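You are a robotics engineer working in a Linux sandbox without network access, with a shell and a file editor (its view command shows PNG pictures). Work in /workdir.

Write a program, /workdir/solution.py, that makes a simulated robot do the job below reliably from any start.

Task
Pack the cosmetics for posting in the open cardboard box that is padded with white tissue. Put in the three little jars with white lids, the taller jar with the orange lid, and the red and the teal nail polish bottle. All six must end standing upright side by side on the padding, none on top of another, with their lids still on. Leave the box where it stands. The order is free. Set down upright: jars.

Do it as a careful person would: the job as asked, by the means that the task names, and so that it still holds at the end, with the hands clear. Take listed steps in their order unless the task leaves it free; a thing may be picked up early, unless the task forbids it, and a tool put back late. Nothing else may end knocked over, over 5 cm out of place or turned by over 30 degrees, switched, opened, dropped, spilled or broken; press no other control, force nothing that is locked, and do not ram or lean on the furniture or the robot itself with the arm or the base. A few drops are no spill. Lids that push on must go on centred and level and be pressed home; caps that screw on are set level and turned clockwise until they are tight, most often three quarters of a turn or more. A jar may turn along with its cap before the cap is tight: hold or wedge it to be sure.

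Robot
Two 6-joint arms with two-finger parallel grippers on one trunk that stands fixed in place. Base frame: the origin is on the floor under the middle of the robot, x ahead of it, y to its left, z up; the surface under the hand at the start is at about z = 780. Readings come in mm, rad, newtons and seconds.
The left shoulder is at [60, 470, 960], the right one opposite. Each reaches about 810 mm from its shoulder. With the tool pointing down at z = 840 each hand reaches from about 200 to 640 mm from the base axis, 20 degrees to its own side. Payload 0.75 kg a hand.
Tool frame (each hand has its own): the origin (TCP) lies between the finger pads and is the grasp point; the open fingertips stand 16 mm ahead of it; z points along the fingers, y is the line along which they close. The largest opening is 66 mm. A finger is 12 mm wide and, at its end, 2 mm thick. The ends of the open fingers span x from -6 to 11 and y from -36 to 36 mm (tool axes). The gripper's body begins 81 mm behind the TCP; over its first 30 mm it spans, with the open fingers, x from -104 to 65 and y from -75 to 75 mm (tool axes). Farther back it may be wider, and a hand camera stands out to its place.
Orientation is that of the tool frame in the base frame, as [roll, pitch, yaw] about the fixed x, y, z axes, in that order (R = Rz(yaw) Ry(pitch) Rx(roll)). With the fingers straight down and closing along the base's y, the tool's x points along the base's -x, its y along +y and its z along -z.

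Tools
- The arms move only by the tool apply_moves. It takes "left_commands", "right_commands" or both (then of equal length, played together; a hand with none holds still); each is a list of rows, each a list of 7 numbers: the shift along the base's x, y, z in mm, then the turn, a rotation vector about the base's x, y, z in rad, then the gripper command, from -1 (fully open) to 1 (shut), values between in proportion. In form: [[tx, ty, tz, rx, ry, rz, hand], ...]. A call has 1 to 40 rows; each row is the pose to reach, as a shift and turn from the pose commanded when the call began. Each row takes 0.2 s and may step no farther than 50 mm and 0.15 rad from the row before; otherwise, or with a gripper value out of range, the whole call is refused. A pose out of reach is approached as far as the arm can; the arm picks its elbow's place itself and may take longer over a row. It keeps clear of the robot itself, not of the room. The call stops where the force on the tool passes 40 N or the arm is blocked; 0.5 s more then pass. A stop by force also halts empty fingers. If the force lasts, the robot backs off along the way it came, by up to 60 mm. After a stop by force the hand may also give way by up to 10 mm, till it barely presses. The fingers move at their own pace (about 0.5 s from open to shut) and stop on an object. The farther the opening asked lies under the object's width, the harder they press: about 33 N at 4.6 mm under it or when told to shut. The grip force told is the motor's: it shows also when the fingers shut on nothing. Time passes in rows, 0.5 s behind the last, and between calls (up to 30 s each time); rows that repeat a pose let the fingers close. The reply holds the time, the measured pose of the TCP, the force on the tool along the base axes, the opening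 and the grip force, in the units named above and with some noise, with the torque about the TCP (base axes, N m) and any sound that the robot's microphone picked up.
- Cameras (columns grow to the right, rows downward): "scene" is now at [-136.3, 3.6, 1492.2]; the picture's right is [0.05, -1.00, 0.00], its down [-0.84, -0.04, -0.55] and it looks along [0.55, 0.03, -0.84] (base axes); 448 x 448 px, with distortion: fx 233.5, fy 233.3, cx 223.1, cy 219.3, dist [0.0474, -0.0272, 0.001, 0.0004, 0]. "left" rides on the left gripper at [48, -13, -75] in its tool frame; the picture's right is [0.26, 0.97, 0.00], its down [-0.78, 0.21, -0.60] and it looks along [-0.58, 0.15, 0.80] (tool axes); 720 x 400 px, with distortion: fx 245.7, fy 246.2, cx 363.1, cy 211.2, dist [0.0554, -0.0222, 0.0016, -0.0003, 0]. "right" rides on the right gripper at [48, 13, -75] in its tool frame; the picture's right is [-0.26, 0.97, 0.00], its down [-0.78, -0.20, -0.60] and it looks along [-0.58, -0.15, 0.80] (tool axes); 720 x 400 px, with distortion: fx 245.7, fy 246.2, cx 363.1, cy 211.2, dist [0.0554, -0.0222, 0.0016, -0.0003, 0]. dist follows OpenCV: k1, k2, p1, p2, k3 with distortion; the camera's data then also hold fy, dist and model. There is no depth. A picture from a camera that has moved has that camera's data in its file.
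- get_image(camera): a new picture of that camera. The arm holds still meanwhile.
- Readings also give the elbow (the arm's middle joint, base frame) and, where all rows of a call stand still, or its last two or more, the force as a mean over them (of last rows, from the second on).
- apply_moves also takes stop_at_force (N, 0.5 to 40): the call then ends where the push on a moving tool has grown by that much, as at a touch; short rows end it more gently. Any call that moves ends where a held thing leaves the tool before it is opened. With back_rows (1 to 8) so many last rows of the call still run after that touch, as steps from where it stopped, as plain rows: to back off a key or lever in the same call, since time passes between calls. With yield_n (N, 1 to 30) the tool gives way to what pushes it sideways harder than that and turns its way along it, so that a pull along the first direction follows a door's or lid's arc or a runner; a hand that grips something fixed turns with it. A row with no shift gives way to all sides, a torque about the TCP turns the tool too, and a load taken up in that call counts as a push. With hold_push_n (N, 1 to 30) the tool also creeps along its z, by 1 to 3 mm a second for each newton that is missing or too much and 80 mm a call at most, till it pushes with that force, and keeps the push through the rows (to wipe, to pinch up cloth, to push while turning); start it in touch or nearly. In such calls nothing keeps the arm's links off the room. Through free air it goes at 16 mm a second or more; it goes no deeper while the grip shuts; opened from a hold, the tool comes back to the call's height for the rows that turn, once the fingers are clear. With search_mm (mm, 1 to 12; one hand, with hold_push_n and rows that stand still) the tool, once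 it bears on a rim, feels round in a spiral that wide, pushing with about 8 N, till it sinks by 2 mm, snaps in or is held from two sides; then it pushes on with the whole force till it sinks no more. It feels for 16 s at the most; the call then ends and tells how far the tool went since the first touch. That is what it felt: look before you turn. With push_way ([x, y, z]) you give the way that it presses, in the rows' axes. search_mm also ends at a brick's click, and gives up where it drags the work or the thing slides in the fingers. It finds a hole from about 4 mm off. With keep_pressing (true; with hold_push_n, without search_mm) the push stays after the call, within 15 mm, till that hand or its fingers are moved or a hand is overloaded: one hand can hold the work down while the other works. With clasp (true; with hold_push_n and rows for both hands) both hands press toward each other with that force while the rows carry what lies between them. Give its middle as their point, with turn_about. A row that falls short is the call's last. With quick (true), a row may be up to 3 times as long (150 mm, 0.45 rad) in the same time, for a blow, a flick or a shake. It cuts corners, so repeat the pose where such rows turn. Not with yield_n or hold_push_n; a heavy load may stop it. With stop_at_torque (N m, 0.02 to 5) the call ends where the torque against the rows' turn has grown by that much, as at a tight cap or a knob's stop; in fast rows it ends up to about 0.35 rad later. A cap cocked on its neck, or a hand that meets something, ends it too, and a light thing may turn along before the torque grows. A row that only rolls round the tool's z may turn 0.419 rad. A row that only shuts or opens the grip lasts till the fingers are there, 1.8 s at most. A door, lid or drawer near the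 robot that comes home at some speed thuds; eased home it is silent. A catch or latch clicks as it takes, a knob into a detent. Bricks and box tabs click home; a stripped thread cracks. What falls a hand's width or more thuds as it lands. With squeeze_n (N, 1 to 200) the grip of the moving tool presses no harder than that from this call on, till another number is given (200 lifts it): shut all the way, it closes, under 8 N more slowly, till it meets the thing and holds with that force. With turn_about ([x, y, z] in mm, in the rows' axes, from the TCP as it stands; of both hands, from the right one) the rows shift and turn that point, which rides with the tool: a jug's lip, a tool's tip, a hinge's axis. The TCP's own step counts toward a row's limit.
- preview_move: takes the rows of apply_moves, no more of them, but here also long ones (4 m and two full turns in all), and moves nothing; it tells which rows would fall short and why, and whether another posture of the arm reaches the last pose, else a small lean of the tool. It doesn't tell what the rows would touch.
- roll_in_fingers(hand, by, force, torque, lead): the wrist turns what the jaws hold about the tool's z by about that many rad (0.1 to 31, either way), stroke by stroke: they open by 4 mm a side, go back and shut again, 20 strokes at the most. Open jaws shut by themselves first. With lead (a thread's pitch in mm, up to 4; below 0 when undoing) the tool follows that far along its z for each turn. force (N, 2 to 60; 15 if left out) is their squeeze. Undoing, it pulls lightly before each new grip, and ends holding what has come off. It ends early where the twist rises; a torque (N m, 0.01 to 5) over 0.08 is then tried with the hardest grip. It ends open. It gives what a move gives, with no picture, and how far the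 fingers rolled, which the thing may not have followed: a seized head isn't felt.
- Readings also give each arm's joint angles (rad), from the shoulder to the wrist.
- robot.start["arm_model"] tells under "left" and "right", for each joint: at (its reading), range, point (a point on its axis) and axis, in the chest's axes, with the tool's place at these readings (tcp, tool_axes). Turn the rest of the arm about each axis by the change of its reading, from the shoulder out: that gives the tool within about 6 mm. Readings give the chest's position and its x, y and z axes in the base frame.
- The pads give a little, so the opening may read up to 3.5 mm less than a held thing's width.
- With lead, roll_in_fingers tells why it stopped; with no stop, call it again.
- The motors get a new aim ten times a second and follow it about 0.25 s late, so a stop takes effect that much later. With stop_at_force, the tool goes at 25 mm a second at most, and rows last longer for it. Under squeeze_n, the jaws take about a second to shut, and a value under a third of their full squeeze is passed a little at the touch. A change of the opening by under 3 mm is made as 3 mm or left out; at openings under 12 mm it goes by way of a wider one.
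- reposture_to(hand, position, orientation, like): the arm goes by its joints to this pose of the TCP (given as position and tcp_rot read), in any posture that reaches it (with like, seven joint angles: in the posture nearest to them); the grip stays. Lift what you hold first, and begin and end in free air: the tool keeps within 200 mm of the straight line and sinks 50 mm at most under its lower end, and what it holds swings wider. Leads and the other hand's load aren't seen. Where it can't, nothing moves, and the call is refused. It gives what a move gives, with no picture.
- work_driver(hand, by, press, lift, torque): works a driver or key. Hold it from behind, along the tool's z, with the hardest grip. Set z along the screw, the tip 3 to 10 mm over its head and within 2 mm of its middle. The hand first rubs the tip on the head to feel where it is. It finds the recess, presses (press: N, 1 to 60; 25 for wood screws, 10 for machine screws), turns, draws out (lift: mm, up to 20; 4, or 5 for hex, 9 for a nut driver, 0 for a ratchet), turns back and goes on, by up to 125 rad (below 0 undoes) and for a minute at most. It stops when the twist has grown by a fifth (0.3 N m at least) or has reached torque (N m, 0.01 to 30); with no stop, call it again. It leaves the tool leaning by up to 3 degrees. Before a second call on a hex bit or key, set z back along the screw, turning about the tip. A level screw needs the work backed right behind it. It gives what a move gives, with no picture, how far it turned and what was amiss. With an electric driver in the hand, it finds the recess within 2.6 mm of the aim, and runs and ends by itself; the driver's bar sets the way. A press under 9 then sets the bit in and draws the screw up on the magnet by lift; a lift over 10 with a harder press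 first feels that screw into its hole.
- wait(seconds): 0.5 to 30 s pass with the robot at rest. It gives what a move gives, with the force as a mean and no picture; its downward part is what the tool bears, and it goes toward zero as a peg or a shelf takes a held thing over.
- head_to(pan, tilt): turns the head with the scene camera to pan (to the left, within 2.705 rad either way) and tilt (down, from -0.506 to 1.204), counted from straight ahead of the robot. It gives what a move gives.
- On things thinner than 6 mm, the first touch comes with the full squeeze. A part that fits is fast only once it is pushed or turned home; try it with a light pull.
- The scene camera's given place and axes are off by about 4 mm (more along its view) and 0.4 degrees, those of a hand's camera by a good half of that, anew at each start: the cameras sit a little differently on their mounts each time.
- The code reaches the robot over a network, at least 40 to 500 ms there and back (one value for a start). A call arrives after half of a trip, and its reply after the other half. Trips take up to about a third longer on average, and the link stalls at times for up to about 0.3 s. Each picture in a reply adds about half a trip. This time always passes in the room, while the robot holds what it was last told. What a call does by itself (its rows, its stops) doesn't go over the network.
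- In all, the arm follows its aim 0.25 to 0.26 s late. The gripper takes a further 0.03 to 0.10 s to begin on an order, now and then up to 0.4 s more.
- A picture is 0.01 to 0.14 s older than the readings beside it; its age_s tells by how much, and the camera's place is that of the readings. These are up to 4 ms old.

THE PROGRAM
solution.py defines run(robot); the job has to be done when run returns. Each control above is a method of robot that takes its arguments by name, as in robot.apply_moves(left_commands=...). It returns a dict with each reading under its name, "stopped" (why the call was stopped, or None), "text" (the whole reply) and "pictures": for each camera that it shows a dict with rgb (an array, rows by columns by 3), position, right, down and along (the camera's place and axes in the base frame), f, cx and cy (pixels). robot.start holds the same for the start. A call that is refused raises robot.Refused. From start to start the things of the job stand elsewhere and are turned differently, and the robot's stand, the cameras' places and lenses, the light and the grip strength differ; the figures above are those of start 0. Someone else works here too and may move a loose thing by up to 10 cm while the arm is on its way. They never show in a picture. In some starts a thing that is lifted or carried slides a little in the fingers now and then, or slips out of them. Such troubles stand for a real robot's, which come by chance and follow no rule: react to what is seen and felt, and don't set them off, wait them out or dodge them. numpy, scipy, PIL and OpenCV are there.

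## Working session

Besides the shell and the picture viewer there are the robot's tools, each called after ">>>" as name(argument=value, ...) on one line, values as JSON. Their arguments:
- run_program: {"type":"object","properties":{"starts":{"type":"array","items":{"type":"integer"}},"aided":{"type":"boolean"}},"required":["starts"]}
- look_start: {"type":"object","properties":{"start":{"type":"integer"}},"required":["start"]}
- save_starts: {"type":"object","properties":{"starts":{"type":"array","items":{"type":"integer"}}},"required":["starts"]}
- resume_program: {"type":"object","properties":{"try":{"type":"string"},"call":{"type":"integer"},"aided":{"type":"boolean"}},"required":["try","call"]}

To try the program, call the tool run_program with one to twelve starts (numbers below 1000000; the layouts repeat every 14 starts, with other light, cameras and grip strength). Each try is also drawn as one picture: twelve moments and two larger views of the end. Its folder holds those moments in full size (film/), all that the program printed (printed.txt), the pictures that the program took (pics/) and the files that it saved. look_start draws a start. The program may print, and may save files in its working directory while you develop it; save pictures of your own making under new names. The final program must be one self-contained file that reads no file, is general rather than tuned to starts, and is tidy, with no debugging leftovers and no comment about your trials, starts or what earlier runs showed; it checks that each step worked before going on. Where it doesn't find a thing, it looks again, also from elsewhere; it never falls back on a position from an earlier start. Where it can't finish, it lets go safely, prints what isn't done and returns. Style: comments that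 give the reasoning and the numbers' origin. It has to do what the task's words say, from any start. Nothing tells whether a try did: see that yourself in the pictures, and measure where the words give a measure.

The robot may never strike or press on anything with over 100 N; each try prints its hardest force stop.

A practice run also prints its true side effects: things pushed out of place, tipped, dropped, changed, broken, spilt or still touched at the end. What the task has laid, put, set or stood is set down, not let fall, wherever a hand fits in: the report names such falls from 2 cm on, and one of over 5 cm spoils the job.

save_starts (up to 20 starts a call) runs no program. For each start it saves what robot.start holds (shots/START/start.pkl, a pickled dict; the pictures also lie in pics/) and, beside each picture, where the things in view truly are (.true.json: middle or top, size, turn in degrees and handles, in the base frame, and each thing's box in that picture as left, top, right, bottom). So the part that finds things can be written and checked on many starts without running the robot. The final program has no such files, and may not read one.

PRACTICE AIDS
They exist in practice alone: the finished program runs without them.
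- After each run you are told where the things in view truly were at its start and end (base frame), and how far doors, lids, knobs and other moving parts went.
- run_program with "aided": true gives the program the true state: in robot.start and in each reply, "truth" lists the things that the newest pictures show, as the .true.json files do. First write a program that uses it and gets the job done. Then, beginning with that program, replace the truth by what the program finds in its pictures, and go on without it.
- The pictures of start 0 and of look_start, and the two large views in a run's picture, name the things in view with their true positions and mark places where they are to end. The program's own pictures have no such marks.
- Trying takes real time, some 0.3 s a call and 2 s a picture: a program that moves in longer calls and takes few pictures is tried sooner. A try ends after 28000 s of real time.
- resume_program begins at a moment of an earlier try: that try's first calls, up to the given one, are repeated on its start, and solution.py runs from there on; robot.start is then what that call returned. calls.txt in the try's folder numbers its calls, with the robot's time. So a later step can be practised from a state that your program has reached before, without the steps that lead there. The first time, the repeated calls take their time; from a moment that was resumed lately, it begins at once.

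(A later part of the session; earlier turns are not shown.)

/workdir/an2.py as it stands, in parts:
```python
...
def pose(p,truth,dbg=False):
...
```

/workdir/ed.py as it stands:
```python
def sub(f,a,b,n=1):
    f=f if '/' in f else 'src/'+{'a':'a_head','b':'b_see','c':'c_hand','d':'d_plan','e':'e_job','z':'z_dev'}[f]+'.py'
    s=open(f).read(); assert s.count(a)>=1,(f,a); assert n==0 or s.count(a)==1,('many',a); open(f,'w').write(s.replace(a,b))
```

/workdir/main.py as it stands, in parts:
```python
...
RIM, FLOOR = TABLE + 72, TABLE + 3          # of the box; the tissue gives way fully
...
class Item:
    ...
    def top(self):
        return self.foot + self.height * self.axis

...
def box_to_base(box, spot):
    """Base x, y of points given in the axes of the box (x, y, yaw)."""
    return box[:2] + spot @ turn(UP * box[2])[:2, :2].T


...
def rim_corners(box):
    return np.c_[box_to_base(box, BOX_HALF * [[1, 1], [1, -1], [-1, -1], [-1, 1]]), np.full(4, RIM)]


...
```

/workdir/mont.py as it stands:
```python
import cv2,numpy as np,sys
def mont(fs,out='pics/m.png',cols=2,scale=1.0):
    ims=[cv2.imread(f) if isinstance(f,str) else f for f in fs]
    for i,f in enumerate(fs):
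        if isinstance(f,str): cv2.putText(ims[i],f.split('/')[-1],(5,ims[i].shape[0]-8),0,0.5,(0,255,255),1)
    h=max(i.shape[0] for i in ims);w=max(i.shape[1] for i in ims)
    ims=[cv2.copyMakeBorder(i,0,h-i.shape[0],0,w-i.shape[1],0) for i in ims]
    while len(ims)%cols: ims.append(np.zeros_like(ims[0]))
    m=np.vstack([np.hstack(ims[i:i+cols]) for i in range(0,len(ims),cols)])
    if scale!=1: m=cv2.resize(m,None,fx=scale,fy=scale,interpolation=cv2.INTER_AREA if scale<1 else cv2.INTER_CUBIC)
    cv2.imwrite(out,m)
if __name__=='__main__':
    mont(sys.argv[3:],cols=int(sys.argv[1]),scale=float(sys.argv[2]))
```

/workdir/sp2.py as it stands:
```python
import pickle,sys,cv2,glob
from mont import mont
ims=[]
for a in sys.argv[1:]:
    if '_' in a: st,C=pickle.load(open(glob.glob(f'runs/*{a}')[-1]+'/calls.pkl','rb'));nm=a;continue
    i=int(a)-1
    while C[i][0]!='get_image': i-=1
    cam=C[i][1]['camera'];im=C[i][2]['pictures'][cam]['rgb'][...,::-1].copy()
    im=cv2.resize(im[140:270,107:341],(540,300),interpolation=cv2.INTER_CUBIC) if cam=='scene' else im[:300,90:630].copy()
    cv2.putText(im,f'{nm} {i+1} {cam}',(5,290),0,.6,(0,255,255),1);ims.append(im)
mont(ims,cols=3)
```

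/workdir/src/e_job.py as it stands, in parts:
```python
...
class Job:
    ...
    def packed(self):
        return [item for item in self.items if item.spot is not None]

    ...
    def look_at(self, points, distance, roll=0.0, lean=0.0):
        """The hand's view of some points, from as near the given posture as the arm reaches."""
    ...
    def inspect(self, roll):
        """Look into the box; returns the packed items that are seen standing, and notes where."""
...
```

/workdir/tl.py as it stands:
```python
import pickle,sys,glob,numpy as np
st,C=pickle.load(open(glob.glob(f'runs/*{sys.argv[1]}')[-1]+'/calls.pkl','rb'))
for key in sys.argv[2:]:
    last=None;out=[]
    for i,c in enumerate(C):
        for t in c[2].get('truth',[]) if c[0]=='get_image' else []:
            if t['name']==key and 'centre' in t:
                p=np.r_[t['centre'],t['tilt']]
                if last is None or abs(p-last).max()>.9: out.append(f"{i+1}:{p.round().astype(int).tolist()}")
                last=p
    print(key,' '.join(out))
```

>>> run_program(starts=[25,6,34,48,31,33,43,16,58,36], aided=true)

```text
start 25: the program ran to its end; ended at 351 s after 229 calls; force stops 0; side effects: none; picture: runs/015_start25/film.png
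truly, at the start (base frame, mm): eye cream jar middle [350.0, 190.0, 798.0], turned -90.0 degrees; tissue box top [301.0, -5.0, 783.0], turned -113.0 degrees; brow wax jar middle [260.0, 190.0, 793.0], turned -90.0 degrees; lip balm jar middle [300.0, 260.0, 791.0], turned -90.0 degrees; red nail polish bottle middle [350.0, -170.0, 809.0], turned -90.0 degrees; teal nail polish bottle middle [260.0, -170.0, 809.0], turned -90.0 degrees; night cream jar middle [300.0, -250.0, 822.0], turned -90.0 degrees; red nail polish cap middle [350.0, -170.0, 836.0], turned -90.0 degrees; teal nail polish cap middle [260.0, -170.0, 836.0], turned -90.0 degrees; night cream cap middle [300.0, -250.0, 862.0], turned -90.0 degrees; eye cream cap middle [350.0, 190.0, 813.0], turned -90.0 degrees; lip balm cap middle [300.0, 260.0, 799.0], turned -90.0 degrees; brow wax cap middle [260.0, 190.0, 803.0], turned -90.0 degrees; hair roller middle [487.0, 245.0, 805.0], turned -90.0 degrees; tissue box middle [301.0, -5.0, 816.0], turned -113.0 degrees; hair roller middle [538.0, 185.0, 805.0], turned -90.0 degrees
truly, at the end (base frame, mm): tissue box top [305.0, -5.0, 783.0], turned -114.0 degrees; red nail polish bottle middle [318.0, -41.0, 812.0], turned 91.0 degrees; teal nail polish bottle middle [296.0, 29.0, 812.0], turned 177.0 degrees; night cream jar middle [275.0, -75.0, 825.0], turned -63.0 degrees; hair roller middle [495.0, 345.0, 805.0], turned -90.0 degrees; brush soap middle [488.0, -350.0, 790.0], turned -90.0 degrees; hair roller middle [487.0, 245.0, 805.0], turned -90.0 degrees; straightener jaw middle [566.0, 435.0, 828.0], turned to 10.0 degrees (shut 10.0, open 0.0); night cream cap middle [275.0, -75.0, 865.0], turned -63.0 degrees; hair roller middle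 [550.0, 295.0, 805.0], turned -90.0 degrees; rinsing bowl middle [585.0, -465.0, 825.0], turned -90.0 degrees; hair roller middle [538.0, 185.0, 805.0], turned -90.0 degrees; eye cream cap middle [337.0, 60.0, 816.0], turned -178.0 degrees; red nail polish cap middle [318.0, -41.0, 839.0], turned 91.0 degrees; heat mat middle [590.0, 435.0, 781.0], turned -90.0 degrees; gel pot middle [510.0, -165.0, 793.0], turned -90.0 degrees
truly, parts that move: straightener jaw turns from 10 (shut) to 0 (open) degrees: 10 at the start, 10 to 10 on the way, 10 at the end; nail kit drawer slides from 0 (shut) to 328 (open) mm: 0 at the start, 0 to 0 on the way, 0 at the end

start 6: the program ran to its end; ended at 373 s after 229 calls; force stops 0; side effects: none; picture: runs/015_start6/film.png
truly, at the start (base frame, mm): eye cream jar middle [400.0, 140.0, 798.0], turned -90.0 degrees; tissue box top [371.0, -83.0, 783.0], turned -19.0 degrees; brow wax jar middle [310.0, 140.0, 793.0], turned -90.0 degrees; lip balm jar middle [350.0, 210.0, 791.0], turned -90.0 degrees; red nail polish bottle middle [400.0, -220.0, 809.0], turned -90.0 degrees; teal nail polish bottle middle [310.0, -220.0, 809.0], turned -90.0 degrees; night cream jar middle [350.0, -300.0, 822.0], turned -90.0 degrees; eye cream cap middle [400.0, 140.0, 813.0], turned -90.0 degrees; brow wax cap middle [310.0, 140.0, 803.0], turned -90.0 degrees; teal nail polish cap middle [310.0, -220.0, 836.0], turned -90.0 degrees; night cream cap middle [350.0, -300.0, 862.0], turned -90.0 degrees; red nail polish cap middle [400.0, -220.0, 836.0], turned -90.0 degrees; lip balm cap middle [350.0, 210.0, 799.0], turned -90.0 degrees; tissue box middle [371.0, -83.0, 816.0], turned -19.0 degrees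; hair roller middle [537.0, 195.0, 805.0], turned -90.0 degrees; sponge middle [575.0, 40.0, 796.0]
truly, at the end (base frame, mm): tissue box top [370.0, -83.0, 783.0], turned -19.0 degrees; red nail polish bottle middle [456.0, -91.0, 812.0], turned -149.0 degrees; teal nail polish bottle middle [395.0, -63.0, 812.0], turned -104.0 degrees; night cream jar middle [416.0, -112.0, 825.0], turned -52.0 degrees; night cream cap middle [416.0, -112.0, 865.0], turned -52.0 degrees; hair roller middle [545.0, 295.0, 805.0], turned -90.0 degrees; brush soap middle [538.0, -400.0, 790.0], turned -90.0 degrees; eye cream cap middle [356.0, -97.0, 816.0], turned -168.0 degrees; straightener jaw middle [616.0, 385.0, 828.0], turned to 10.0 degrees (shut 10.0, open 0.0); hair roller middle [537.0, 195.0, 805.0], turned -90.0 degrees; red nail polish cap middle [456.0, -91.0, 839.0], turned -149.0 degrees; teal nail polish cap middle [395.0, -63.0, 839.0], turned -104.0 degrees; tissue box middle [370.0, -83.0, 816.0], turned -19.0 degrees; hair roller middle [600.0, 245.0, 805.0], turned -90.0 degrees; gel pot middle [560.0, -215.0, 793.0], turned -90.0 degrees; brow wax cap middle [298.0, -56.0, 806.0], turned -77.0 degrees
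truly, parts that move: straightener jaw turns from 10 (shut) to 0 (open) degrees: 10 at the start, 10 to 10 on the way, 10 at the end; towel drawer slides from 0 (shut) to 328 (open) mm: 0 at the start, 0 to 0 on the way, 0 at the end; nail kit drawer slides from 0 (shut) to 328 (open) mm: 0 at the start, 0 to 0 on the way, 0 at the end
Not sure: the red nail polish was set into the box but is not seen standing there.

start 34: the program ran to its end; ended at 329 s after 225 calls; force stops 0; side effects: none; picture: runs/015_start34/film.png
truly, at the start (base frame, mm): eye cream jar middle [400.0, 140.0, 798.0], turned -90.0 degrees; tissue box top [371.0, -83.0, 783.0], turned -19.0 degrees; lip balm jar middle [350.0, 210.0, 791.0], turned -90.0 degrees; red nail polish bottle middle [400.0, -220.0, 809.0], turned -90.0 degrees; teal nail polish bottle middle [310.0, -220.0, 809.0], turned -90.0 degrees; night cream jar middle [350.0, -300.0, 822.0], turned -90.0 degrees; eye cream cap middle [400.0, 140.0, 813.0], turned -90.0 degrees; brow wax cap middle [310.0, 140.0, 803.0], turned -90.0 degrees; night cream cap middle [350.0, -300.0, 862.0], turned -90.0 degrees; lip balm cap middle [350.0, 210.0, 799.0], turned -90.0 degrees; red nail polish cap middle [400.0, -220.0, 836.0], turned -90.0 degrees; teal nail polish cap middle [310.0, -220.0, 836.0], turned -90.0 degrees; tissue box middle [371.0, -83.0, 816.0], turned -19.0 degrees; hair roller middle [537.0, 195.0, 805.0], turned -90.0 degrees; brush soap middle [538.0, -400.0, 790.0], turned -90.0 degrees; hair roller middle [588.0, 135.0, 805.0], turned -90.0 degrees
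truly, at the end (base frame, mm): tissue box top [371.0, -79.0, 783.0], turned -20.0 degrees; red nail polish bottle middle [401.0, -62.0, 812.0], turned -65.0 degrees; teal nail polish bottle middle [385.0, -103.0, 812.0], turned -100.0 degrees; night cream jar middle [445.0, -102.0, 825.0], turned -140.0 degrees; teal nail polish cap middle [385.0, -103.0, 839.0], turned -100.0 degrees; brush soap middle [538.0, -400.0, 790.0], turned -90.0 degrees; hair roller middle [545.0, 295.0, 805.0], turned -90.0 degrees; night cream cap middle [445.0, -102.0, 865.0], turned -140.0 degrees; brow wax cap middle [328.0, -90.0, 806.0], turned -179.0 degrees; straightener jaw middle [616.0, 385.0, 828.0], turned to 10.0 degrees (shut 10.0, open 0.0); hair roller middle [537.0, 195.0, 805.0], turned -90.0 degrees; red nail polish cap middle [401.0, -62.0, 839.0], turned -65.0 degrees; tissue box middle [371.0, -79.0, 816.0], turned -20.0 degrees; eye cream cap middle [298.0, -51.0, 816.0], turned -65.0 degrees; gel pot middle [560.0, -215.0, 793.0], turned -90.0 degrees; lip balm cap middle [349.0, -52.0, 802.0], turned -120.0 degrees
truly, parts that move: straightener jaw turns from 10 (shut) to 0 (open) degrees: 10 at the start, 10 to 10 on the way, 10 at the end; towel drawer slides from 0 (shut) to 328 (open) mm: 0 at the start, 0 to 0 on the way, 0 at the end; nail kit drawer slides from 0 (shut) to 328 (open) mm: 0 at the start, 0 to 0 on the way, 0 at the end

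start 48: the program ran to its end; ended at 361 s after 227 calls; force stops 0; side effects: none; picture: runs/015_start48/film.png
truly, at the start (base frame, mm): eye cream jar middle [400.0, 140.0, 798.0], turned -90.0 degrees; tissue box top [371.0, -83.0, 783.0], turned -19.0 degrees; brow wax jar middle [310.0, 140.0, 793.0], turned -90.0 degrees; lip balm jar middle [350.0, 210.0, 791.0], turned -90.0 degrees; red nail polish bottle middle [400.0, -220.0, 809.0], turned -90.0 degrees; teal nail polish bottle middle [310.0, -220.0, 809.0], turned -90.0 degrees; night cream jar middle [350.0, -300.0, 822.0], turned -90.0 degrees; night cream cap middle [350.0, -300.0, 862.0], turned -90.0 degrees; red nail polish cap middle [400.0, -220.0, 836.0], turned -90.0 degrees; teal nail polish cap middle [310.0, -220.0, 836.0], turned -90.0 degrees; eye cream cap middle [400.0, 140.0, 813.0], turned -90.0 degrees; brow wax cap middle [310.0, 140.0, 803.0], turned -90.0 degrees; lip balm cap middle [350.0, 210.0, 799.0], turned -90.0 degrees; tissue box middle [371.0, -83.0, 816.0], turned -19.0 degrees; hair roller middle [537.0, 195.0, 805.0], turned -90.0 degrees; gel pot middle [560.0, -215.0, 793.0], turned -90.0 degrees
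truly, at the end (base frame, mm): tissue box top [369.0, -82.0, 783.0], turned -19.0 degrees; red nail polish bottle middle [390.0, -62.0, 812.0], turned -63.0 degrees; teal nail polish bottle middle [393.0, -109.0, 812.0], turned -99.0 degrees; night cream jar middle [446.0, -96.0, 825.0], turned -138.0 degrees; teal nail polish cap middle [393.0, -109.0, 839.0], turned -99.0 degrees; brush soap middle [538.0, -400.0, 790.0], turned -90.0 degrees; hair roller middle [545.0, 295.0, 805.0], turned -90.0 degrees; night cream cap middle [446.0, -96.0, 865.0], turned -138.0 degrees; eye cream cap middle [341.0, -97.0, 816.0], turned -176.0 degrees; straightener jaw middle [616.0, 385.0, 828.0], turned to 10.0 degrees (shut 10.0, open 0.0); hair roller middle [537.0, 195.0, 805.0], turned -90.0 degrees; red nail polish cap middle [390.0, -62.0, 839.0], turned -63.0 degrees; tissue box middle [369.0, -82.0, 816.0], turned -19.0 degrees; brow wax cap middle [296.0, -58.0, 806.0], turned -69.0 degrees; gel pot middle [560.0, -215.0, 793.0], turned -90.0 degrees; hair roller middle [600.0, 245.0, 805.0], turned -90.0 degrees
truly, parts that move: straightener jaw turns from 10 (shut) to 0 (open) degrees: 10 at the start, 10 to 10 on the way, 10 at the end; towel drawer slides from 0 (shut) to 328 (open) mm: 0 at the start, 0 to 0 on the way, 0 at the end; nail kit drawer slides from 0 (shut) to 328 (open) mm: 0 at the start, 0 to 0 on the way, 0 at the end

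start 31: the program ran to its end; ended at 323 s after 216 calls; force stops 0; side effects: none; picture: runs/015_start31/film.png
truly, at the start (base frame, mm): eye cream jar middle [350.0, 190.0, 798.0], turned -90.0 degrees; tissue box top [307.0, 22.0, 783.0], turned 80.0 degrees; brow wax jar middle [260.0, 190.0, 793.0], turned -90.0 degrees; lip balm jar middle [300.0, 260.0, 791.0], turned -90.0 degrees; red nail polish bottle middle [350.0, -170.0, 809.0], turned -90.0 degrees; teal nail polish bottle middle [260.0, -170.0, 809.0], turned -90.0 degrees; night cream jar middle [300.0, -250.0, 822.0], turned -90.0 degrees; red nail polish cap middle [350.0, -170.0, 836.0], turned -90.0 degrees; teal nail polish cap middle [260.0, -170.0, 836.0], turned -90.0 degrees; night cream cap middle [300.0, -250.0, 862.0], turned -90.0 degrees; eye cream cap middle [350.0, 190.0, 813.0], turned -90.0 degrees; hair roller middle [487.0, 245.0, 805.0], turned -90.0 degrees; lip balm cap middle [300.0, 260.0, 799.0], turned -90.0 degrees; brow wax cap middle [260.0, 190.0, 803.0], turned -90.0 degrees; hair roller middle [495.0, 345.0, 805.0], turned -90.0 degrees; hair roller middle [538.0, 185.0, 805.0], turned -90.0 degrees
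truly, at the end (base frame, mm): tissue box top [307.0, 22.0, 783.0], turned 80.0 degrees; red nail polish bottle middle [305.0, 105.0, 812.0], turned 19.0 degrees; teal nail polish bottle middle [279.0, -4.0, 812.0], turned 175.0 degrees; night cream jar middle [301.0, -50.0, 825.0], turned -50.0 degrees; hair roller middle [495.0, 345.0, 805.0], turned -90.0 degrees; brush soap middle [488.0, -350.0, 790.0], turned -90.0 degrees; hair roller middle [487.0, 245.0, 805.0], turned -90.0 degrees; red nail polish cap middle [305.0, 105.0, 839.0], turned 19.0 degrees; straightener jaw middle [566.0, 435.0, 828.0], turned to 10.0 degrees (shut 10.0, open 0.0); hair roller middle [550.0, 295.0, 805.0], turned -90.0 degrees; rinsing bowl middle [585.0, -465.0, 825.0], turned -90.0 degrees; night cream cap middle [301.0, -50.0, 865.0], turned -50.0 degrees; hair roller middle [538.0, 185.0, 805.0], turned -90.0 degrees; eye cream cap middle [337.0, 63.0, 816.0], turned -4.0 degrees; heat mat middle [590.0, 435.0, 781.0], turned -90.0 degrees; gel pot middle [510.0, -165.0, 793.0], turned -90.0 degrees
truly, parts that move: straightener jaw turns from 10 (shut) to 0 (open) degrees: 10 at the start, 10 to 10 on the way, 10 at the end; towel drawer slides from 0 (shut) to 328 (open) mm: 0 at the start, 0 to 0 on the way, 0 at the end

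start 33: the program ran to its end; ended at 367 s after 217 calls; force stops 0; side effects: none; picture: runs/015_start33/film.png
truly, at the start (base frame, mm): eye cream jar middle [350.0, 190.0, 798.0], turned -90.0 degrees; tissue box top [298.0, 19.0, 783.0], turned -117.0 degrees; brow wax jar middle [260.0, 190.0, 793.0], turned -90.0 degrees; lip balm jar middle [300.0, 260.0, 791.0], turned -90.0 degrees; red nail polish bottle middle [350.0, -170.0, 809.0], turned -90.0 degrees; teal nail polish bottle middle [260.0, -170.0, 809.0], turned -90.0 degrees; night cream jar middle [300.0, -250.0, 822.0], turned -90.0 degrees; red nail polish cap middle [350.0, -170.0, 836.0], turned -90.0 degrees; eye cream cap middle [350.0, 190.0, 813.0], turned -90.0 degrees; teal nail polish cap middle [260.0, -170.0, 836.0], turned -90.0 degrees; night cream cap middle [300.0, -250.0, 862.0], turned -90.0 degrees; brow wax cap middle [260.0, 190.0, 803.0], turned -90.0 degrees; tissue box middle [298.0, 19.0, 816.0], turned -117.0 degrees; lip balm cap middle [300.0, 260.0, 799.0], turned -90.0 degrees; hair roller middle [487.0, 245.0, 805.0], turned -90.0 degrees; nail tip stand middle [510.0, -85.0, 797.0], turned -90.0 degrees
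truly, at the end (base frame, mm): tissue box top [298.0, 19.0, 783.0], turned -117.0 degrees; red nail polish bottle middle [325.0, 92.0, 812.0], turned 6.0 degrees; teal nail polish bottle middle [263.0, 1.0, 812.0], turned 161.0 degrees; night cream jar middle [274.0, -52.0, 825.0], turned -72.0 degrees; hair roller middle [495.0, 345.0, 805.0], turned -90.0 degrees; brush soap middle [488.0, -350.0, 790.0], turned -90.0 degrees; hair roller middle [487.0, 245.0, 805.0], turned -90.0 degrees; red nail polish cap middle [325.0, 92.0, 839.0], turned 6.0 degrees; straightener jaw middle [566.0, 435.0, 828.0], turned to 10.0 degrees (shut 10.0, open 0.0); hair roller middle [550.0, 295.0, 805.0], turned -90.0 degrees; night cream cap middle [274.0, -52.0, 865.0], turned -72.0 degrees; rinsing bowl middle [585.0, -465.0, 825.0], turned -90.0 degrees; hair roller middle [538.0, 185.0, 805.0], turned -90.0 degrees; gel pot middle [510.0, -165.0, 793.0], turned -90.0 degrees; eye cream cap middle [293.0, 44.0, 816.0], turned -2.0 degrees; heat mat middle [590.0, 435.0, 781.0], turned -90.0 degrees
truly, parts that move: straightener jaw turns from 10 (shut) to 0 (open) degrees: 10 at the start, 10 to 10 on the way, 10 at the end; nail kit drawer slides from 0 (shut) to 328 (open) mm: 0 at the start, 0 to 0 on the way, 0 at the end

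start 43: the program ran to its end; ended at 330 s after 215 calls; force stops 0; side effects: none; picture: runs/015_start43/film.png
truly, at the start (base frame, mm): eye cream jar middle [350.0, 190.0, 798.0], turned -90.0 degrees; tissue box top [315.0, -2.0, 783.0], turned -169.0 degrees; lip balm jar middle [300.0, 260.0, 791.0], turned -90.0 degrees; red nail polish bottle middle [350.0, -170.0, 809.0], turned -90.0 degrees; teal nail polish bottle middle [260.0, -170.0, 809.0], turned -90.0 degrees; night cream jar middle [300.0, -250.0, 822.0], turned -90.0 degrees; red nail polish cap middle [350.0, -170.0, 836.0], turned -90.0 degrees; teal nail polish cap middle [260.0, -170.0, 836.0], turned -90.0 degrees; night cream cap middle [300.0, -250.0, 862.0], turned -90.0 degrees; eye cream cap middle [350.0, 190.0, 813.0], turned -90.0 degrees; brow wax cap middle [260.0, 190.0, 803.0], turned -90.0 degrees; lip balm cap middle [300.0, 260.0, 799.0], turned -90.0 degrees; tissue box middle [315.0, -2.0, 816.0], turned -169.0 degrees; hair roller middle [487.0, 245.0, 805.0], turned -90.0 degrees; nail tip stand middle [510.0, -85.0, 797.0], turned -90.0 degrees; gel pot middle [510.0, -165.0, 793.0], turned -90.0 degrees
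truly, at the end (base frame, mm): tissue box top [315.0, -2.0, 783.0], turned -169.0 degrees; red nail polish bottle middle [390.0, 29.0, 812.0], turned -35.0 degrees; teal nail polish bottle middle [242.0, -32.0, 812.0], turned -169.0 degrees; night cream jar middle [309.0, -20.0, 825.0], turned -35.0 degrees; hair roller middle [495.0, 345.0, 805.0], turned -90.0 degrees; brush soap middle [488.0, -350.0, 790.0], turned -90.0 degrees; hair roller middle [487.0, 245.0, 805.0], turned -90.0 degrees; straightener jaw middle [566.0, 435.0, 828.0], turned to 10.0 degrees (shut 10.0, open 0.0); hair roller middle [550.0, 295.0, 805.0], turned -90.0 degrees; rinsing bowl middle [585.0, -465.0, 825.0], turned -90.0 degrees; hair roller middle [538.0, 185.0, 805.0], turned -90.0 degrees; heat mat middle [590.0, 435.0, 781.0], turned -90.0 degrees; gel pot middle [510.0, -165.0, 793.0], turned -90.0 degrees; hair straightener middle [593.0, 435.0, 799.0], turned -90.0 degrees; red nail polish cap middle [390.0, 29.0, 839.0], turned -35.0 degrees; night cream cap middle [309.0, -20.0, 865.0], turned -35.0 degrees
truly, parts that move: straightener jaw turns from 10 (shut) to 0 (open) degrees: 10 at the start, 10 to 10 on the way, 10 at the end; claw clip jaw turns from 0 (shut) to 38 (open) degrees: -0 at the start, -0 to -0 on the way, -0 at the end; nail kit drawer slides from 0 (shut) to 328 (open) mm: 0 at the start, 0 to 0 on the way, 0 at the end

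start 16: the program ran to its end; ended at 338 s after 227 calls; force stops 0; side effects: none; picture: runs/015_start16/film.png
truly, at the start (base frame, mm): eye cream jar middle [400.0, 240.0, 798.0], turned -90.0 degrees; tissue box top [372.0, 128.0, 783.0], turned -175.0 degrees; lip balm jar middle [350.0, 310.0, 791.0], turned -90.0 degrees; red nail polish bottle middle [400.0, -120.0, 809.0], turned -90.0 degrees; teal nail polish bottle middle [310.0, -120.0, 809.0], turned -90.0 degrees; night cream jar middle [350.0, -200.0, 822.0], turned -90.0 degrees; teal nail polish cap middle [310.0, -120.0, 836.0], turned -90.0 degrees; red nail polish cap middle [400.0, -120.0, 836.0], turned -90.0 degrees; night cream cap middle [350.0, -200.0, 862.0], turned -90.0 degrees; tissue box middle [372.0, 128.0, 816.0], turned -175.0 degrees; nail tip stand middle [560.0, -35.0, 797.0], turned -90.0 degrees; nail tip stand middle [560.0, 45.0, 797.0], turned -90.0 degrees; gel pot middle [560.0, -115.0, 793.0], turned -90.0 degrees; eye cream cap middle [400.0, 240.0, 813.0], turned -90.0 degrees; brow wax cap middle [310.0, 240.0, 803.0], turned -90.0 degrees; lip balm cap middle [350.0, 310.0, 799.0], turned -90.0 degrees
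truly, at the end (base frame, mm): tissue box top [375.0, 127.0, 783.0], turned -174.0 degrees; teal nail polish bottle middle [305.0, 97.0, 812.0], turned -15.0 degrees; night cream jar middle [374.0, 108.0, 825.0], turned 6.0 degrees; red nail polish cap middle [299.0, 139.0, 839.0], turned 46.0 degrees; night cream cap middle [374.0, 108.0, 865.0], turned 6.0 degrees; hair roller middle [545.0, 395.0, 805.0], turned -90.0 degrees; lip balm cap middle [345.0, 145.0, 802.0], turned -150.0 degrees; hair roller middle [537.0, 295.0, 805.0], turned -90.0 degrees; brow wax cap middle [405.0, 150.0, 806.0], turned -87.0 degrees; teal nail polish cap middle [305.0, 97.0, 839.0], turned -15.0 degrees; tissue box middle [375.0, 127.0, 816.0], turned -174.0 degrees; eye cream cap middle [451.0, 136.0, 816.0], turned 0.0 degrees; brush soap middle [538.0, -300.0, 790.0], turned -90.0 degrees; hair roller middle [600.0, 345.0, 805.0], turned -90.0 degrees; straightener jaw middle [616.0, 485.0, 828.0], turned to 10.0 degrees (shut 10.0, open 0.0); hair roller middle [588.0, 235.0, 805.0], turned -90.0 degrees
truly, parts that move: towel drawer slides from 0 (shut) to 328 (open) mm: 0 at the start, 0 to 0 on the way, 0 at the end; roller heater key slides from 0 (shut) to 2 (open) mm: -0 at the start, -0 to -0 on the way, -0 at the end; nail kit drawer slides from 0 (shut) to 328 (open) mm: 0 at the start, 0 to 0 on the way, 0 at the end; straightener jaw turns from 10 (shut) to 0 (open) degrees: 10 at the start, 10 to 10 on the way, 10 at the end

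start 58: the program ran to its end; ended at 314 s after 214 calls; force stops 0; side effects: none; picture: runs/015_start58/film.png
truly, at the start (base frame, mm): eye cream jar middle [400.0, 240.0, 798.0], turned -90.0 degrees; tissue box top [372.0, 128.0, 783.0], turned -175.0 degrees; brow wax jar middle [310.0, 240.0, 793.0], turned -90.0 degrees; red nail polish bottle middle [400.0, -120.0, 809.0], turned -90.0 degrees; teal nail polish bottle middle [310.0, -120.0, 809.0], turned -90.0 degrees; night cream jar middle [350.0, -200.0, 822.0], turned -90.0 degrees; teal nail polish cap middle [310.0, -120.0, 836.0], turned -90.0 degrees; red nail polish cap middle [400.0, -120.0, 836.0], turned -90.0 degrees; night cream cap middle [350.0, -200.0, 862.0], turned -90.0 degrees; tissue box middle [372.0, 128.0, 816.0], turned -175.0 degrees; eye cream cap middle [400.0, 240.0, 813.0], turned -90.0 degrees; lip balm cap middle [350.0, 310.0, 799.0], turned -90.0 degrees; nail tip stand middle [560.0, -35.0, 797.0], turned -90.0 degrees; brow wax cap middle [310.0, 240.0, 803.0], turned -90.0 degrees; gel pot middle [560.0, -115.0, 793.0], turned -90.0 degrees; nail tip stand middle [560.0, 45.0, 797.0], turned -90.0 degrees
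truly, at the end (base frame, mm): tissue box top [373.0, 125.0, 783.0], turned -176.0 degrees; red nail polish bottle middle [299.0, 96.0, 812.0], turned 24.0 degrees; teal nail polish bottle middle [308.0, 141.0, 812.0], turned -4.0 degrees; night cream jar middle [351.0, 110.0, 825.0], turned -7.0 degrees; teal nail polish cap middle [308.0, 141.0, 839.0], turned -4.0 degrees; night cream cap middle [351.0, 110.0, 865.0], turned -7.0 degrees; red nail polish cap middle [299.0, 96.0, 839.0], turned 24.0 degrees; lip balm cap middle [382.0, 148.0, 802.0], turned -151.0 degrees; hair roller middle [545.0, 395.0, 805.0], turned -90.0 degrees; hair roller middle [537.0, 295.0, 805.0], turned -90.0 degrees; tissue box middle [373.0, 125.0, 816.0], turned -176.0 degrees; eye cream cap middle [453.0, 127.0, 816.0], turned 4.0 degrees; brush soap middle [538.0, -300.0, 790.0], turned -90.0 degrees; brow wax cap middle [407.0, 102.0, 806.0], turned -86.0 degrees; hair roller middle [600.0, 345.0, 805.0], turned -90.0 degrees; straightener jaw middle [616.0, 485.0, 828.0], turned to 10.0 degrees (shut 10.0, open 0.0)
truly, parts that move: towel drawer slides from 0 (shut) to 328 (open) mm: 0 at the start, 0 to 0 on the way, 0 at the end; roller heater key slides from 0 (shut) to 2 (open) mm: -0 at the start, -0 to -0 on the way, -0 at the end; nail kit drawer slides from 0 (shut) to 328 (open) mm: 0 at the start, 0 to 0 on the way, 0 at the end; straightener jaw turns from 10 (shut) to 0 (open) degrees: 10 at the start, 10 to 10 on the way, 10 at the end

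start 36: the program ran to its end; ended at 344 s after 224 calls; force stops 0; side effects: none; picture: runs/015_start36/film.png
truly, at the start (base frame, mm): eye cream jar middle [400.0, 140.0, 798.0], turned -90.0 degrees; tissue box top [338.0, -26.0, 783.0], turned 95.0 degrees; brow wax jar middle [310.0, 140.0, 793.0], turned -90.0 degrees; lip balm jar middle [350.0, 210.0, 791.0], turned -90.0 degrees; red nail polish bottle middle [400.0, -220.0, 809.0], turned -90.0 degrees; teal nail polish bottle middle [310.0, -220.0, 809.0], turned -90.0 degrees; night cream jar middle [350.0, -300.0, 822.0], turned -90.0 degrees; eye cream cap middle [400.0, 140.0, 813.0], turned -90.0 degrees; brow wax cap middle [310.0, 140.0, 803.0], turned -90.0 degrees; tissue box middle [338.0, -26.0, 816.0], turned 95.0 degrees; lip balm cap middle [350.0, 210.0, 799.0], turned -90.0 degrees; night cream cap middle [350.0, -300.0, 862.0], turned -90.0 degrees; teal nail polish cap middle [310.0, -220.0, 836.0], turned -90.0 degrees; hair roller middle [537.0, 195.0, 805.0], turned -90.0 degrees; sponge middle [575.0, 40.0, 796.0]; red nail polish cap middle [400.0, -220.0, 836.0], turned -90.0 degrees
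truly, at the end (base frame, mm): tissue box top [338.0, -26.0, 783.0], turned 95.0 degrees; red nail polish bottle middle [317.0, 56.0, 812.0], turned 27.0 degrees; teal nail polish bottle middle [312.0, -56.0, 812.0], turned -167.0 degrees; night cream jar middle [346.0, -99.0, 825.0], turned -27.0 degrees; night cream cap middle [346.0, -99.0, 865.0], turned -27.0 degrees; brush soap middle [538.0, -400.0, 790.0], turned -90.0 degrees; hair roller middle [545.0, 295.0, 805.0], turned -90.0 degrees; teal nail polish cap middle [312.0, -56.0, 839.0], turned -167.0 degrees; red nail polish cap middle [317.0, 56.0, 839.0], turned 27.0 degrees; straightener jaw middle [616.0, 385.0, 828.0], turned to 10.0 degrees (shut 10.0, open 0.0); hair roller middle [537.0, 195.0, 805.0], turned -90.0 degrees; gel pot middle [560.0, -215.0, 793.0], turned -90.0 degrees; eye cream cap middle [359.0, -42.0, 816.0], turned 0.0 degrees; hair roller middle [600.0, 245.0, 805.0], turned -90.0 degrees; towel drawer middle [436.0, 402.0, 663.0], slid to 0.0 (shut 0.0, open 328.0); nail kit drawer middle [436.0, -283.0, 663.0], slid to 0.0 (shut 0.0, open 328.0)
truly, parts that move: straightener jaw turns from 10 (shut) to 0 (open) degrees: 10 at the start, 10 to 10 on the way, 10 at the end; nail kit drawer slides from 0 (shut) to 328 (open) mm: 0 at the start, 0 to 0 on the way, 0 at the end; towel drawer slides from 0 (shut) to 328 (open) mm: 0 at the start, 0 to 0 on the way, 0 at the end
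```

```bash
cd /workdir; python3 acc.py 015; grep -h "SURPRISE\|SLID\|STOPPED" runs/015_*/log.txt; grep -c "inspect\|   box" runs/015_*/log.txt; grep -h "   box " runs/015_*/log.txt | awk '{print $NF}' | sort -n | head -8 | tr '\n' ' '; grep "red nail polish\| box " runs/015_start6/log.txt | tail -32 | cut -c1-130
```

```text
015_start16 lip[5 -4] MOVED3 bro[1 -1] MOVED3 eye[-3 1] red[2 2] tea[1 4] nig[1 3] | BOX3
015_start25 lip[-8 -6] MOVED4 bro[-3 -2] MOVED3 eye[-5 -8]s0.87 MOVED5 red[-0 -1] tea[1 -3] nig[0 -1] | BOX4
015_start31 lip[-2 -3] bro[0 1] eye[-2 -0] red[3 -0] tea[1 -1] nig[4 -0] 
015_start33 lip[-2 -5] bro[-3 -6] eye[-4 -5] red[-1 -7] tea[1 -2] nig[2 -5] 
015_start34 lip[-4 4] bro[-2 1] eye[-4 -0] red[-2 -3] tea[-4 -6] nig[-4 -4] | BOX4
015_start36 lip[-3 1] bro[-0 2] eye[-3 2] red[6 -1] tea[2 1] nig[3 -1] 
015_start43 lip[0 -4] bro[2 -4] eye[0 -3] red[-1 -1] tea[2 -0] nig[1 3] 
015_start48 lip[-4 3] bro[-6 1] eye[-3 1] red[-1 -4] tea[-2 -6] nig[-2 -5] | BOX2
015_start58 lip[0 -3] MOVED3 bro[2 -3] MOVED3 eye[2 -4] red[1 4] tea[1 3] nig[1 2] | BOX3
015_start6 lip[-6 2] bro[-5 -2] eye[-6 1] red[-2 -2] tea[-2 -3] nig[-5 -7] 
60 rms [3.1 3.3] max [8.2 7.7]
[29]    SLID
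runs/015_start16/log.txt:15
runs/015_start25/log.txt:15
runs/015_start31/log.txt:14
runs/015_start33/log.txt:14
runs/015_start34/log.txt:14
runs/015_start36/log.txt:14
runs/015_start43/log.txt:14
runs/015_start48/log.txt:14
runs/015_start58/log.txt:14
runs/015_start6/log.txt:16
0.76 0.80 0.82 0.87 0.87 0.89 0.90 0.91 [118]    sight red nail polish [ 2.3  4.6 -5.4] 0.94 1.36
[120]    sight red nail polish [ 5.5  3.2 -2.8] 1.00 0.59
[122]    box [-4.8  5.6 -2.9 -0.5  0.  -0.3] 0.98
[124]    box [ 1.4  0.6 -3.1 -0.3  0.6 -0.1] 0.97
[124] calib box right [-4.1  5.9]
[124] red nail polish [ -81.9  -18.  -175.4    5.6]
[127]    sight red nail polish [ 1.   1.4 -0.3] 1.00 1.3
[138]    box [-1.8 -1.6 -2.4 -0.4  0.9 -0.9] 1.00
[157]    box [ 0.5  0.4 -1.7 -0.   0.2 -0.3] 0.95
[157]    sight red nail polish [ 1.7 -0.3 -0.2] 0.48 0.79
[157]    sight red nail polish [ 1.  -0.6  0.9] 0.48 0.78
[157]    sight red nail polish [ 2.7  0.2 -2.1] 1.00 0.79
[157]    packed red nail polish [-82.6 -19. ] [-85.2 -20.1]
[172]    box [-1.7 -1.7 -0.3 -0.   0.2 -0.4] 1.00
[191]    box [ 0.9  0.2 -0.8  0.   0.1 -0.4] 0.92
[191]    sight red nail polish [-0.9 -0.3 -0.7] 0.44 0.65
[191]    sight red nail polish [-2.2 -0.8  1.1] 0.42 0.64
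[191]    sight red nail polish [-0.4 -0.2 -1.5] 0.96 0.65
[191]    packed red nail polish [-85.2 -20.1] [-84.9 -19.8]
[206]    box [ 1.1 -0.6 -2.2  0.3  0.3 -1.5] 1.00
[224]    box [ 0.6 -0.1 -1.3  0.  -0.  -0.4] 0.97
[224]    sight red nail polish [-1.6 -2.4 -0.8] 0.00 0.17
[224]    sight red nail polish [-0.9 -0.3 -0.7] 0.50 0.18
[224]    packed red nail polish [-84.9 -19.8] None
[226]    box [-1.1 -0.7 -1.7  0.2 -0.2 -0.3] 1.00
[226]    sight red nail polish [ 0.8 -0.9  0.2] 0.00 0.08
[226]    sight red nail polish [-0.4 -0.2 -2.1] 0.52 0.08
[226]    packed red nail polish [-84.9 -19.8] None
[228]    box [ 1.3 -0.9 -0.9 -0.1  0.6 -0.5] 0.98
[228]    sight red nail polish [-2.  -0.  -1.1] 0.21 0.12
[228]    sight red nail polish [-2.8  0.1  0.5] 0.62 0.11
[228]    packed red nail polish [-84.9 -19.8] None
```

View /workdir/runs/015_start6/film.png

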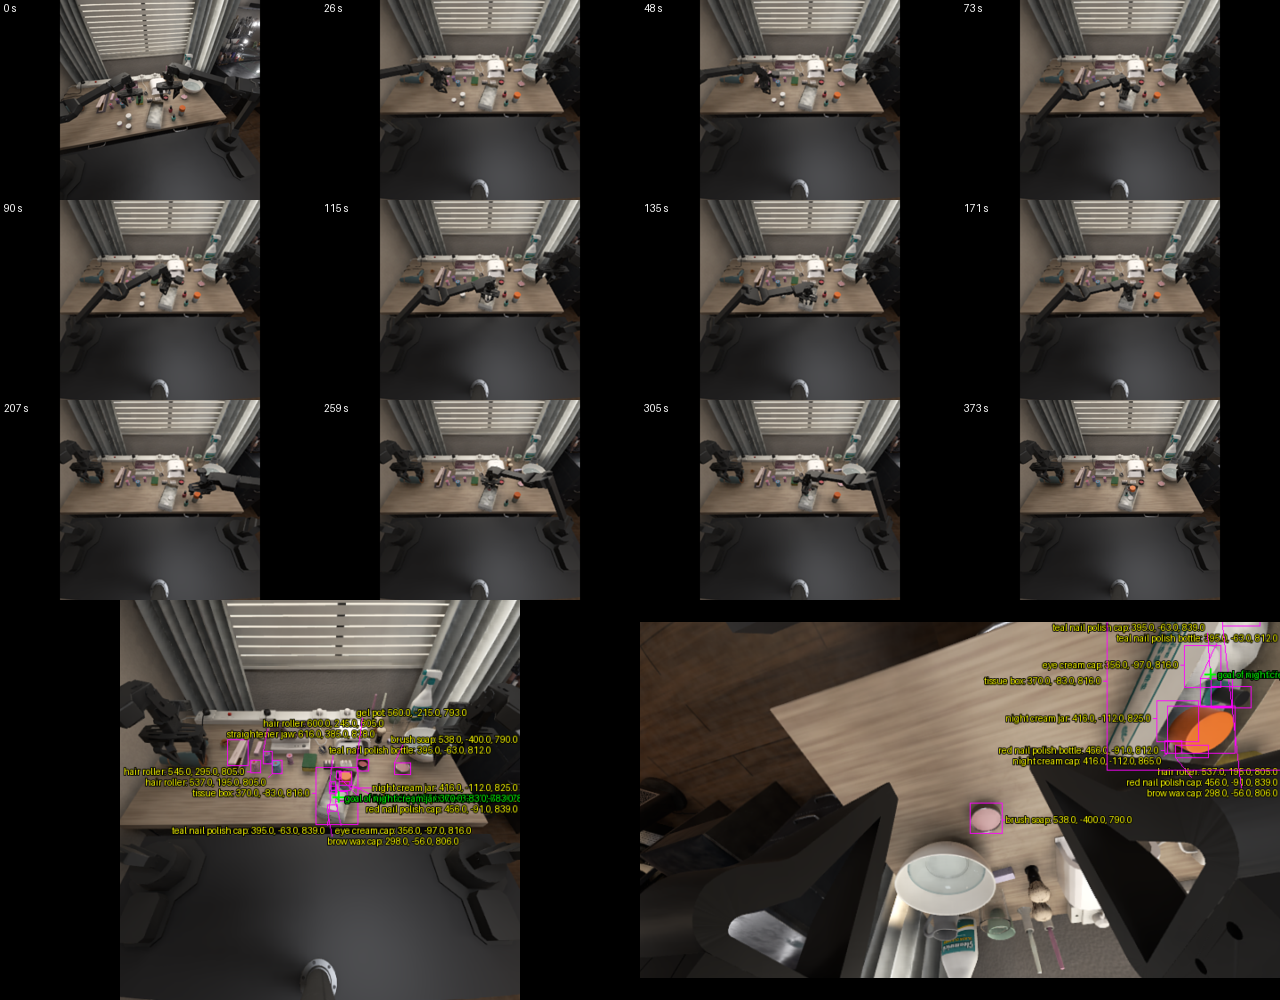

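```bash
cd /workdir && grep -l SLID runs/015_*/log.txt; sed -n 2,75p runs/015_start25/log.txt | grep -v "  up \|opened\|before\|width [0-9.]*$" | cut -c1-150; python3 sp2.py 015_start25 12 14 27 29 61 95
```

```text
runs/015_start16/log.txt
[6]    sight lip balm [ 2.4 -1.7 -1.5] 0.06 0.87
[6]    sight lip balm [ 7.5 -8.8 -0.8] 1.00 0.97
[6]    sight brow wax [ 0.7 -2.   3.6] 0.06 0.88
[6]    sight brow wax [ 7.9 -9.  -2.3] 1.00 0.97
[6]    sight eye cream [ 7.1 -8.9  2.4] 1.00 0.97
[8]    sight lip balm [-0.3 -0.9  0.1] 0.96 0.98
[8]    sight brow wax [-0.2 -1.  -1.6] 1.00 0.98
[8]    sight eye cream [ 0.1 -1.5  0.5] 1.00 0.98
[10]    sight lip balm [-1.2  2.1 -2. ] 1.00 0.97
[10]    sight brow wax [-1.1  1.3 -2.1] 1.00 0.98
[10]    sight eye cream [-0.5  1.5 -1.7] 1.00 0.98
[10] calib left [-0.3  0.1 -0.3  1.4  1.9 -0.1] [4.5 5.9 0.1] [-2.8  1.   0.3]
[12]    box [ 0.5  0.  -4.3  0.3 -0.7 -0.2] 1.00
[14]    box [-0.4 -0.1 -5.6 -0.3 -0.1 -0.3] 0.97
[14] calib box left [ 0.3 -0. ]
[14]    plan risk 0.76
[14] lip balm [ 24.8 -22.9 -89.7  11.2]
[17]    sight lip balm [ 0.6  0.8 -0.2] 1.00 0.94
[17]    top [0.2 0.8 0. ]
[22]    pos err [ 0.2 -0.1 -0.3]
[26]    in hand [ 0.7 -0.8  0.1] 1.00 width 36.80 [1.0, 1.0, 0.47, 0.33]
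[28]    in hand [0.8 0.7 0.1] 0.83 width 36.40 [0.83, 0.83, 0.52, 0.33]
[28]    box [ 0.9 -2.8  1.3 -0.5 -1.5  0.1] 1.00
[40]    touch True [ 0.8 -2.4 -1.3]
[45]    plan risk 0.63
[45] brow wax [-22.3  23.3 -90.2  -5.6]
[48]    sight brow wax [ 0.3  0.8 -0.3] 1.00 0.94
[48]    top [ 0.1  0.4 -0.4]
[54]    pos err [-0.5  0.7 -0.4]
[57]    in hand [-0.4  0.5  0.6] 0.79 width 38.80 [0.79, 0.79, 0.4, 0.43]
[59]    in hand [-0.4  0.6  0.3] 0.93 width 38.80 [0.93, 0.93, 0.44, 0.44]
[59]    box [ 0.2  3.8 -0.9 -0.1 -0.   0.5] 1.00
[71]    touch True [ 0.1 -1.9 -1.3]
[76]    plan risk 0.58
[76] eye cream [  76.6   -0.  -180.     0.9]
[79]    sight eye cream [ 0.4 -0.   0.1] 1.00 0.96
[79]    top [ 0.4 -0.2  0.1]
[86]    pos err [-0.   0.5 -1.7]
[89]    in hand [0.1 0.7 0.6] 0.96 width 41.60 [0.96, 0.96, 0.27, 0.31]
[91]    in hand [0.9 0.  0.3] 0.64 width 41.60 [0.64, 0.41, 0.27, 0.21]
[91]    box [ 0.7  0.1 -6.2 -1.1  1.  -0.7] 0.87
[104]    touch True [ 0.5 -1.  -1.1]
[111]    box [ 3.4 -0.5 -2.5 -1.9 -0.4  0.2] 1.00
[111]    sight eye cream [-1.2 -0.2 -1.1] 1.00 0.96
[111]    packed eye cream [75.8 -0.9] [75.1  0. ]
[114]    sight red nail polish [ 0.3 -4.6 -5. ] 1.00 1.37
[114]    sight teal nail polish [-2.  -6.3 -3.9] 0.98 1.26
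[114]    sight night cream [ 0.8 -7.3 -1.7] 0.92 1.0
[116]    sight red nail polish [ 1.8  2.9 -3.3] 1.00 1.4
[116]    sight teal nail polish [-1.3  3.  -3.3] 1.00 1.68
[116]    sight night cream [ 0.7 -1.1  1.3] 1.00 0.98
[118]    sight red nail polish [ 2.3  0.7 -1.6] 1.00 0.74
[118]    sight teal nail polish [-0.4  0.1  0.2] 0.92 1.43
[118]    sight night cream [ 0.9 -1.6 -1.1] 1.00 0.8
[118] calib right [ 0.  -0.  -0.2  0.  -0.7  0.8] [-3.   1.5  0.1] [-1.4  0.9  1.1]
[120]    box [ 4.6  4.  -5.7 -2.1 -1.4  0.5] 0.98
```

View /workdir/pics/m.png

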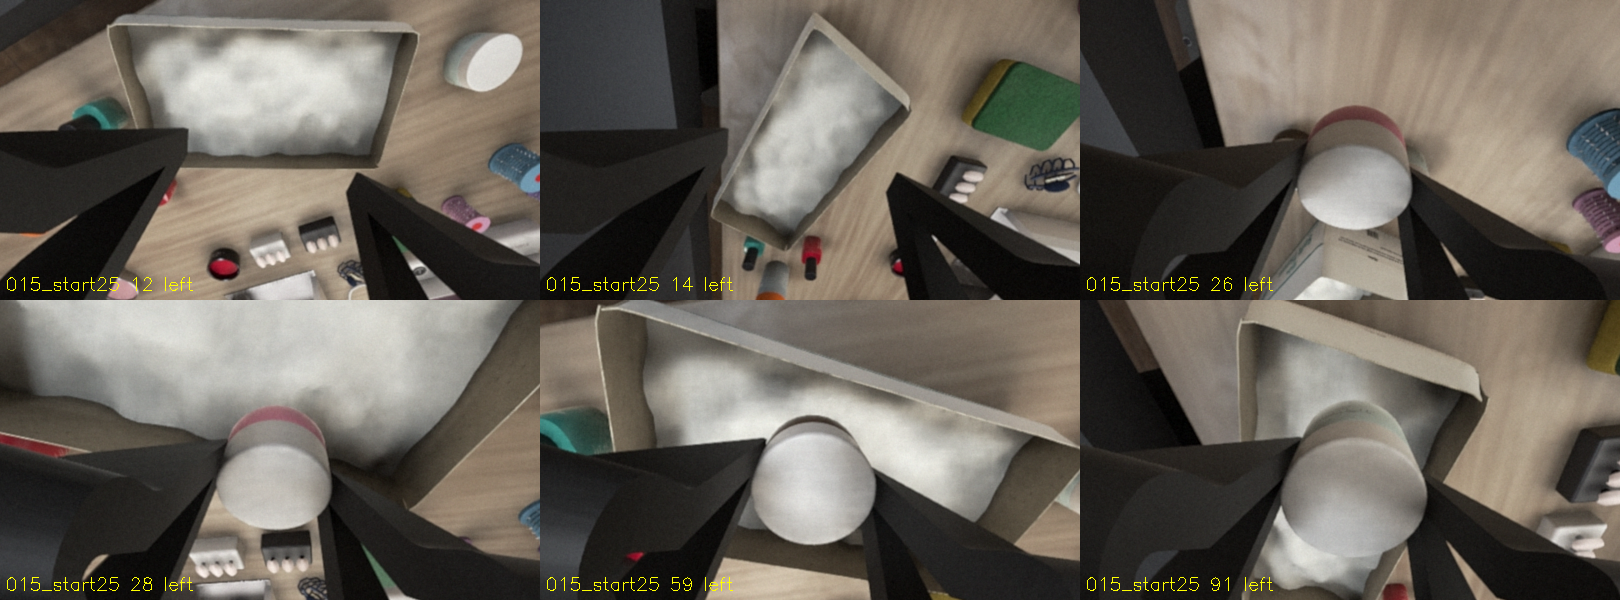

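```bash
cd /workdir && python3 tl.py 015_start25 'tissue box' 'lip balm cap' 'eye cream cap' | cut -c1-900; grep -B3 -A8 SLID runs/015_start16/log.txt | cut -c1-140;  python3 tl.py 015_start16 'tissue box' 'lip balm cap' | cut -c1-900
```

```text
tissue box 6:[301, -5, 816, 0] 111:[305, -5, 816, 0]
lip balm cap 4:[300, 260, 799, 0] 26:[302, 260, 893, 0] 28:[332, 5, 884, 2] 48:[334, -1, 802, 0] 111:[338, -3, 802, 0]
eye cream cap 4:[350, 190, 813, 0] 89:[351, 189, 907, 0] 91:[333, 64, 904, 2] 111:[337, 60, 816, 0]
[25]    width 36.70
[27]    in hand [ 0.2  2.9 -0.9] 0.86 width 36.70 [0.86, 0.86, 0.46, 0.51]
[29]    in hand [2.5 1.9 5.1] 0.66 width 36.70 [0.66, 0.31, 0.38, 0.38]
[29]    SLID
[29]    box [-1.  -3.  -0.9  0.7  0.3  0.3] 0.97
[40]    touch True [ 0.6 -1.3  4.4]
[40]    before [333.9 136.2 805.3]
[42]    opened [-0.1  0. ] 805.54 55.00
[43]    up [-0.8  1.3]
[44]    up [-0.4  0. ]
[45]    up [-0.  -0.9]
[45]    plan risk 1.65
tissue box 4:[372, 128, 816, 0] 110:[375, 127, 816, 0]
lip balm cap 4:[350, 310, 799, 0] 27:[352, 312, 895, 0] 29:[342, 153, 889, 2] 48:[342, 146, 802, 0] 110:[345, 145, 802, 0]
```

```bash
cd /workdir && python3 - <<'E'
from ed import sub
sub('e',"if share > 0.6 and np.linalg.norm(pose[:3] - top) > 5:","if share > 0.6 and pose[2] < top[2] - 4:")
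sub('e','''    def inspect(self, roll):
        """Look into the box; returns the packed items that are seen standing, and notes where."""
        arm = self.arm
        view = self.look_at(rim_corners(arm.box), 200, roll)
''','''    def inspect(self, points, roll):
        """Look into the box; returns the packed items that are seen standing, and notes where."""
        arm = self.arm
        view = self.look_at(points, 200, roll)
''')
sub('e','''        for roll in (0.0, 0.7, -0.7):        # from one side a wall or a taller item may hide it
            if unseen:
                unseen -= self.inspect(roll)
        for other in unseen:
            other.in_doubt = True
''','''        if unseen:
            unseen -= self.inspect(rim_corners(self.arm.box), 0.0)
        for other in self.packed():
            for roll in (0.7, -0.7):         # a wall or a taller item may hide it, but not from above
                if other in unseen:
                    unseen -= self.inspect(np.r_[box_to_base(self.arm.box, other.spot), RIM][None], roll)
        for other in unseen:
            other.in_doubt = True
''')
E
grep -n "packed" src/d_plan.py src/e_job.py | cut -c1-170
```

```text
src/d_plan.py:58:def rise_over(packed):
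src/d_plan.py:60:    return max([RIM - FLOOR] + [item.height for item in packed]) + CARRY + 3
src/d_plan.py:63:def packing_risk(plans, todo, packed, release=RELEASE):
src/d_plan.py:66:    standing = [(item, *item.spot) for item in packed]
src/d_plan.py:82:def release_opening(step, entry, packed):
src/d_plan.py:85:    risks = [packing_risk(step[None, None], [entry], packed, release) + 2 * risk([release / 2]) for release in releases]
src/d_plan.py:89:def plan_packing(todo, packed, hint=None):
src/d_plan.py:106:        return packing_risk(plans.astype(np.float32), todo, packed)
src/e_job.py:29:    def packed(self):
src/e_job.py:150:        """Look into the box; returns the packed items that are seen standing, and notes where."""
src/e_job.py:155:        for item in self.packed():
src/e_job.py:158:                log('   packed', item.name, item.spot, None if top is None else base_to_box(box, top))
src/e_job.py:165:        """See that the item just packed stands, and so do the bottles, which tip easily.
src/e_job.py:169:        unseen = {other for other in self.packed() if other.bottle or other is item and item.shows_in_box}
src/e_job.py:172:        for other in self.packed():
src/e_job.py:323:        self.plan = dict(zip(todo, plan_packing(entries, self.packed(), hint)))
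src/e_job.py:324:        return self.plan[todo[0]], release_opening(self.plan[todo[0]], entries[0], self.packed())
src/e_job.py:333:        above = FLOOR + rise_over(self.packed())
```

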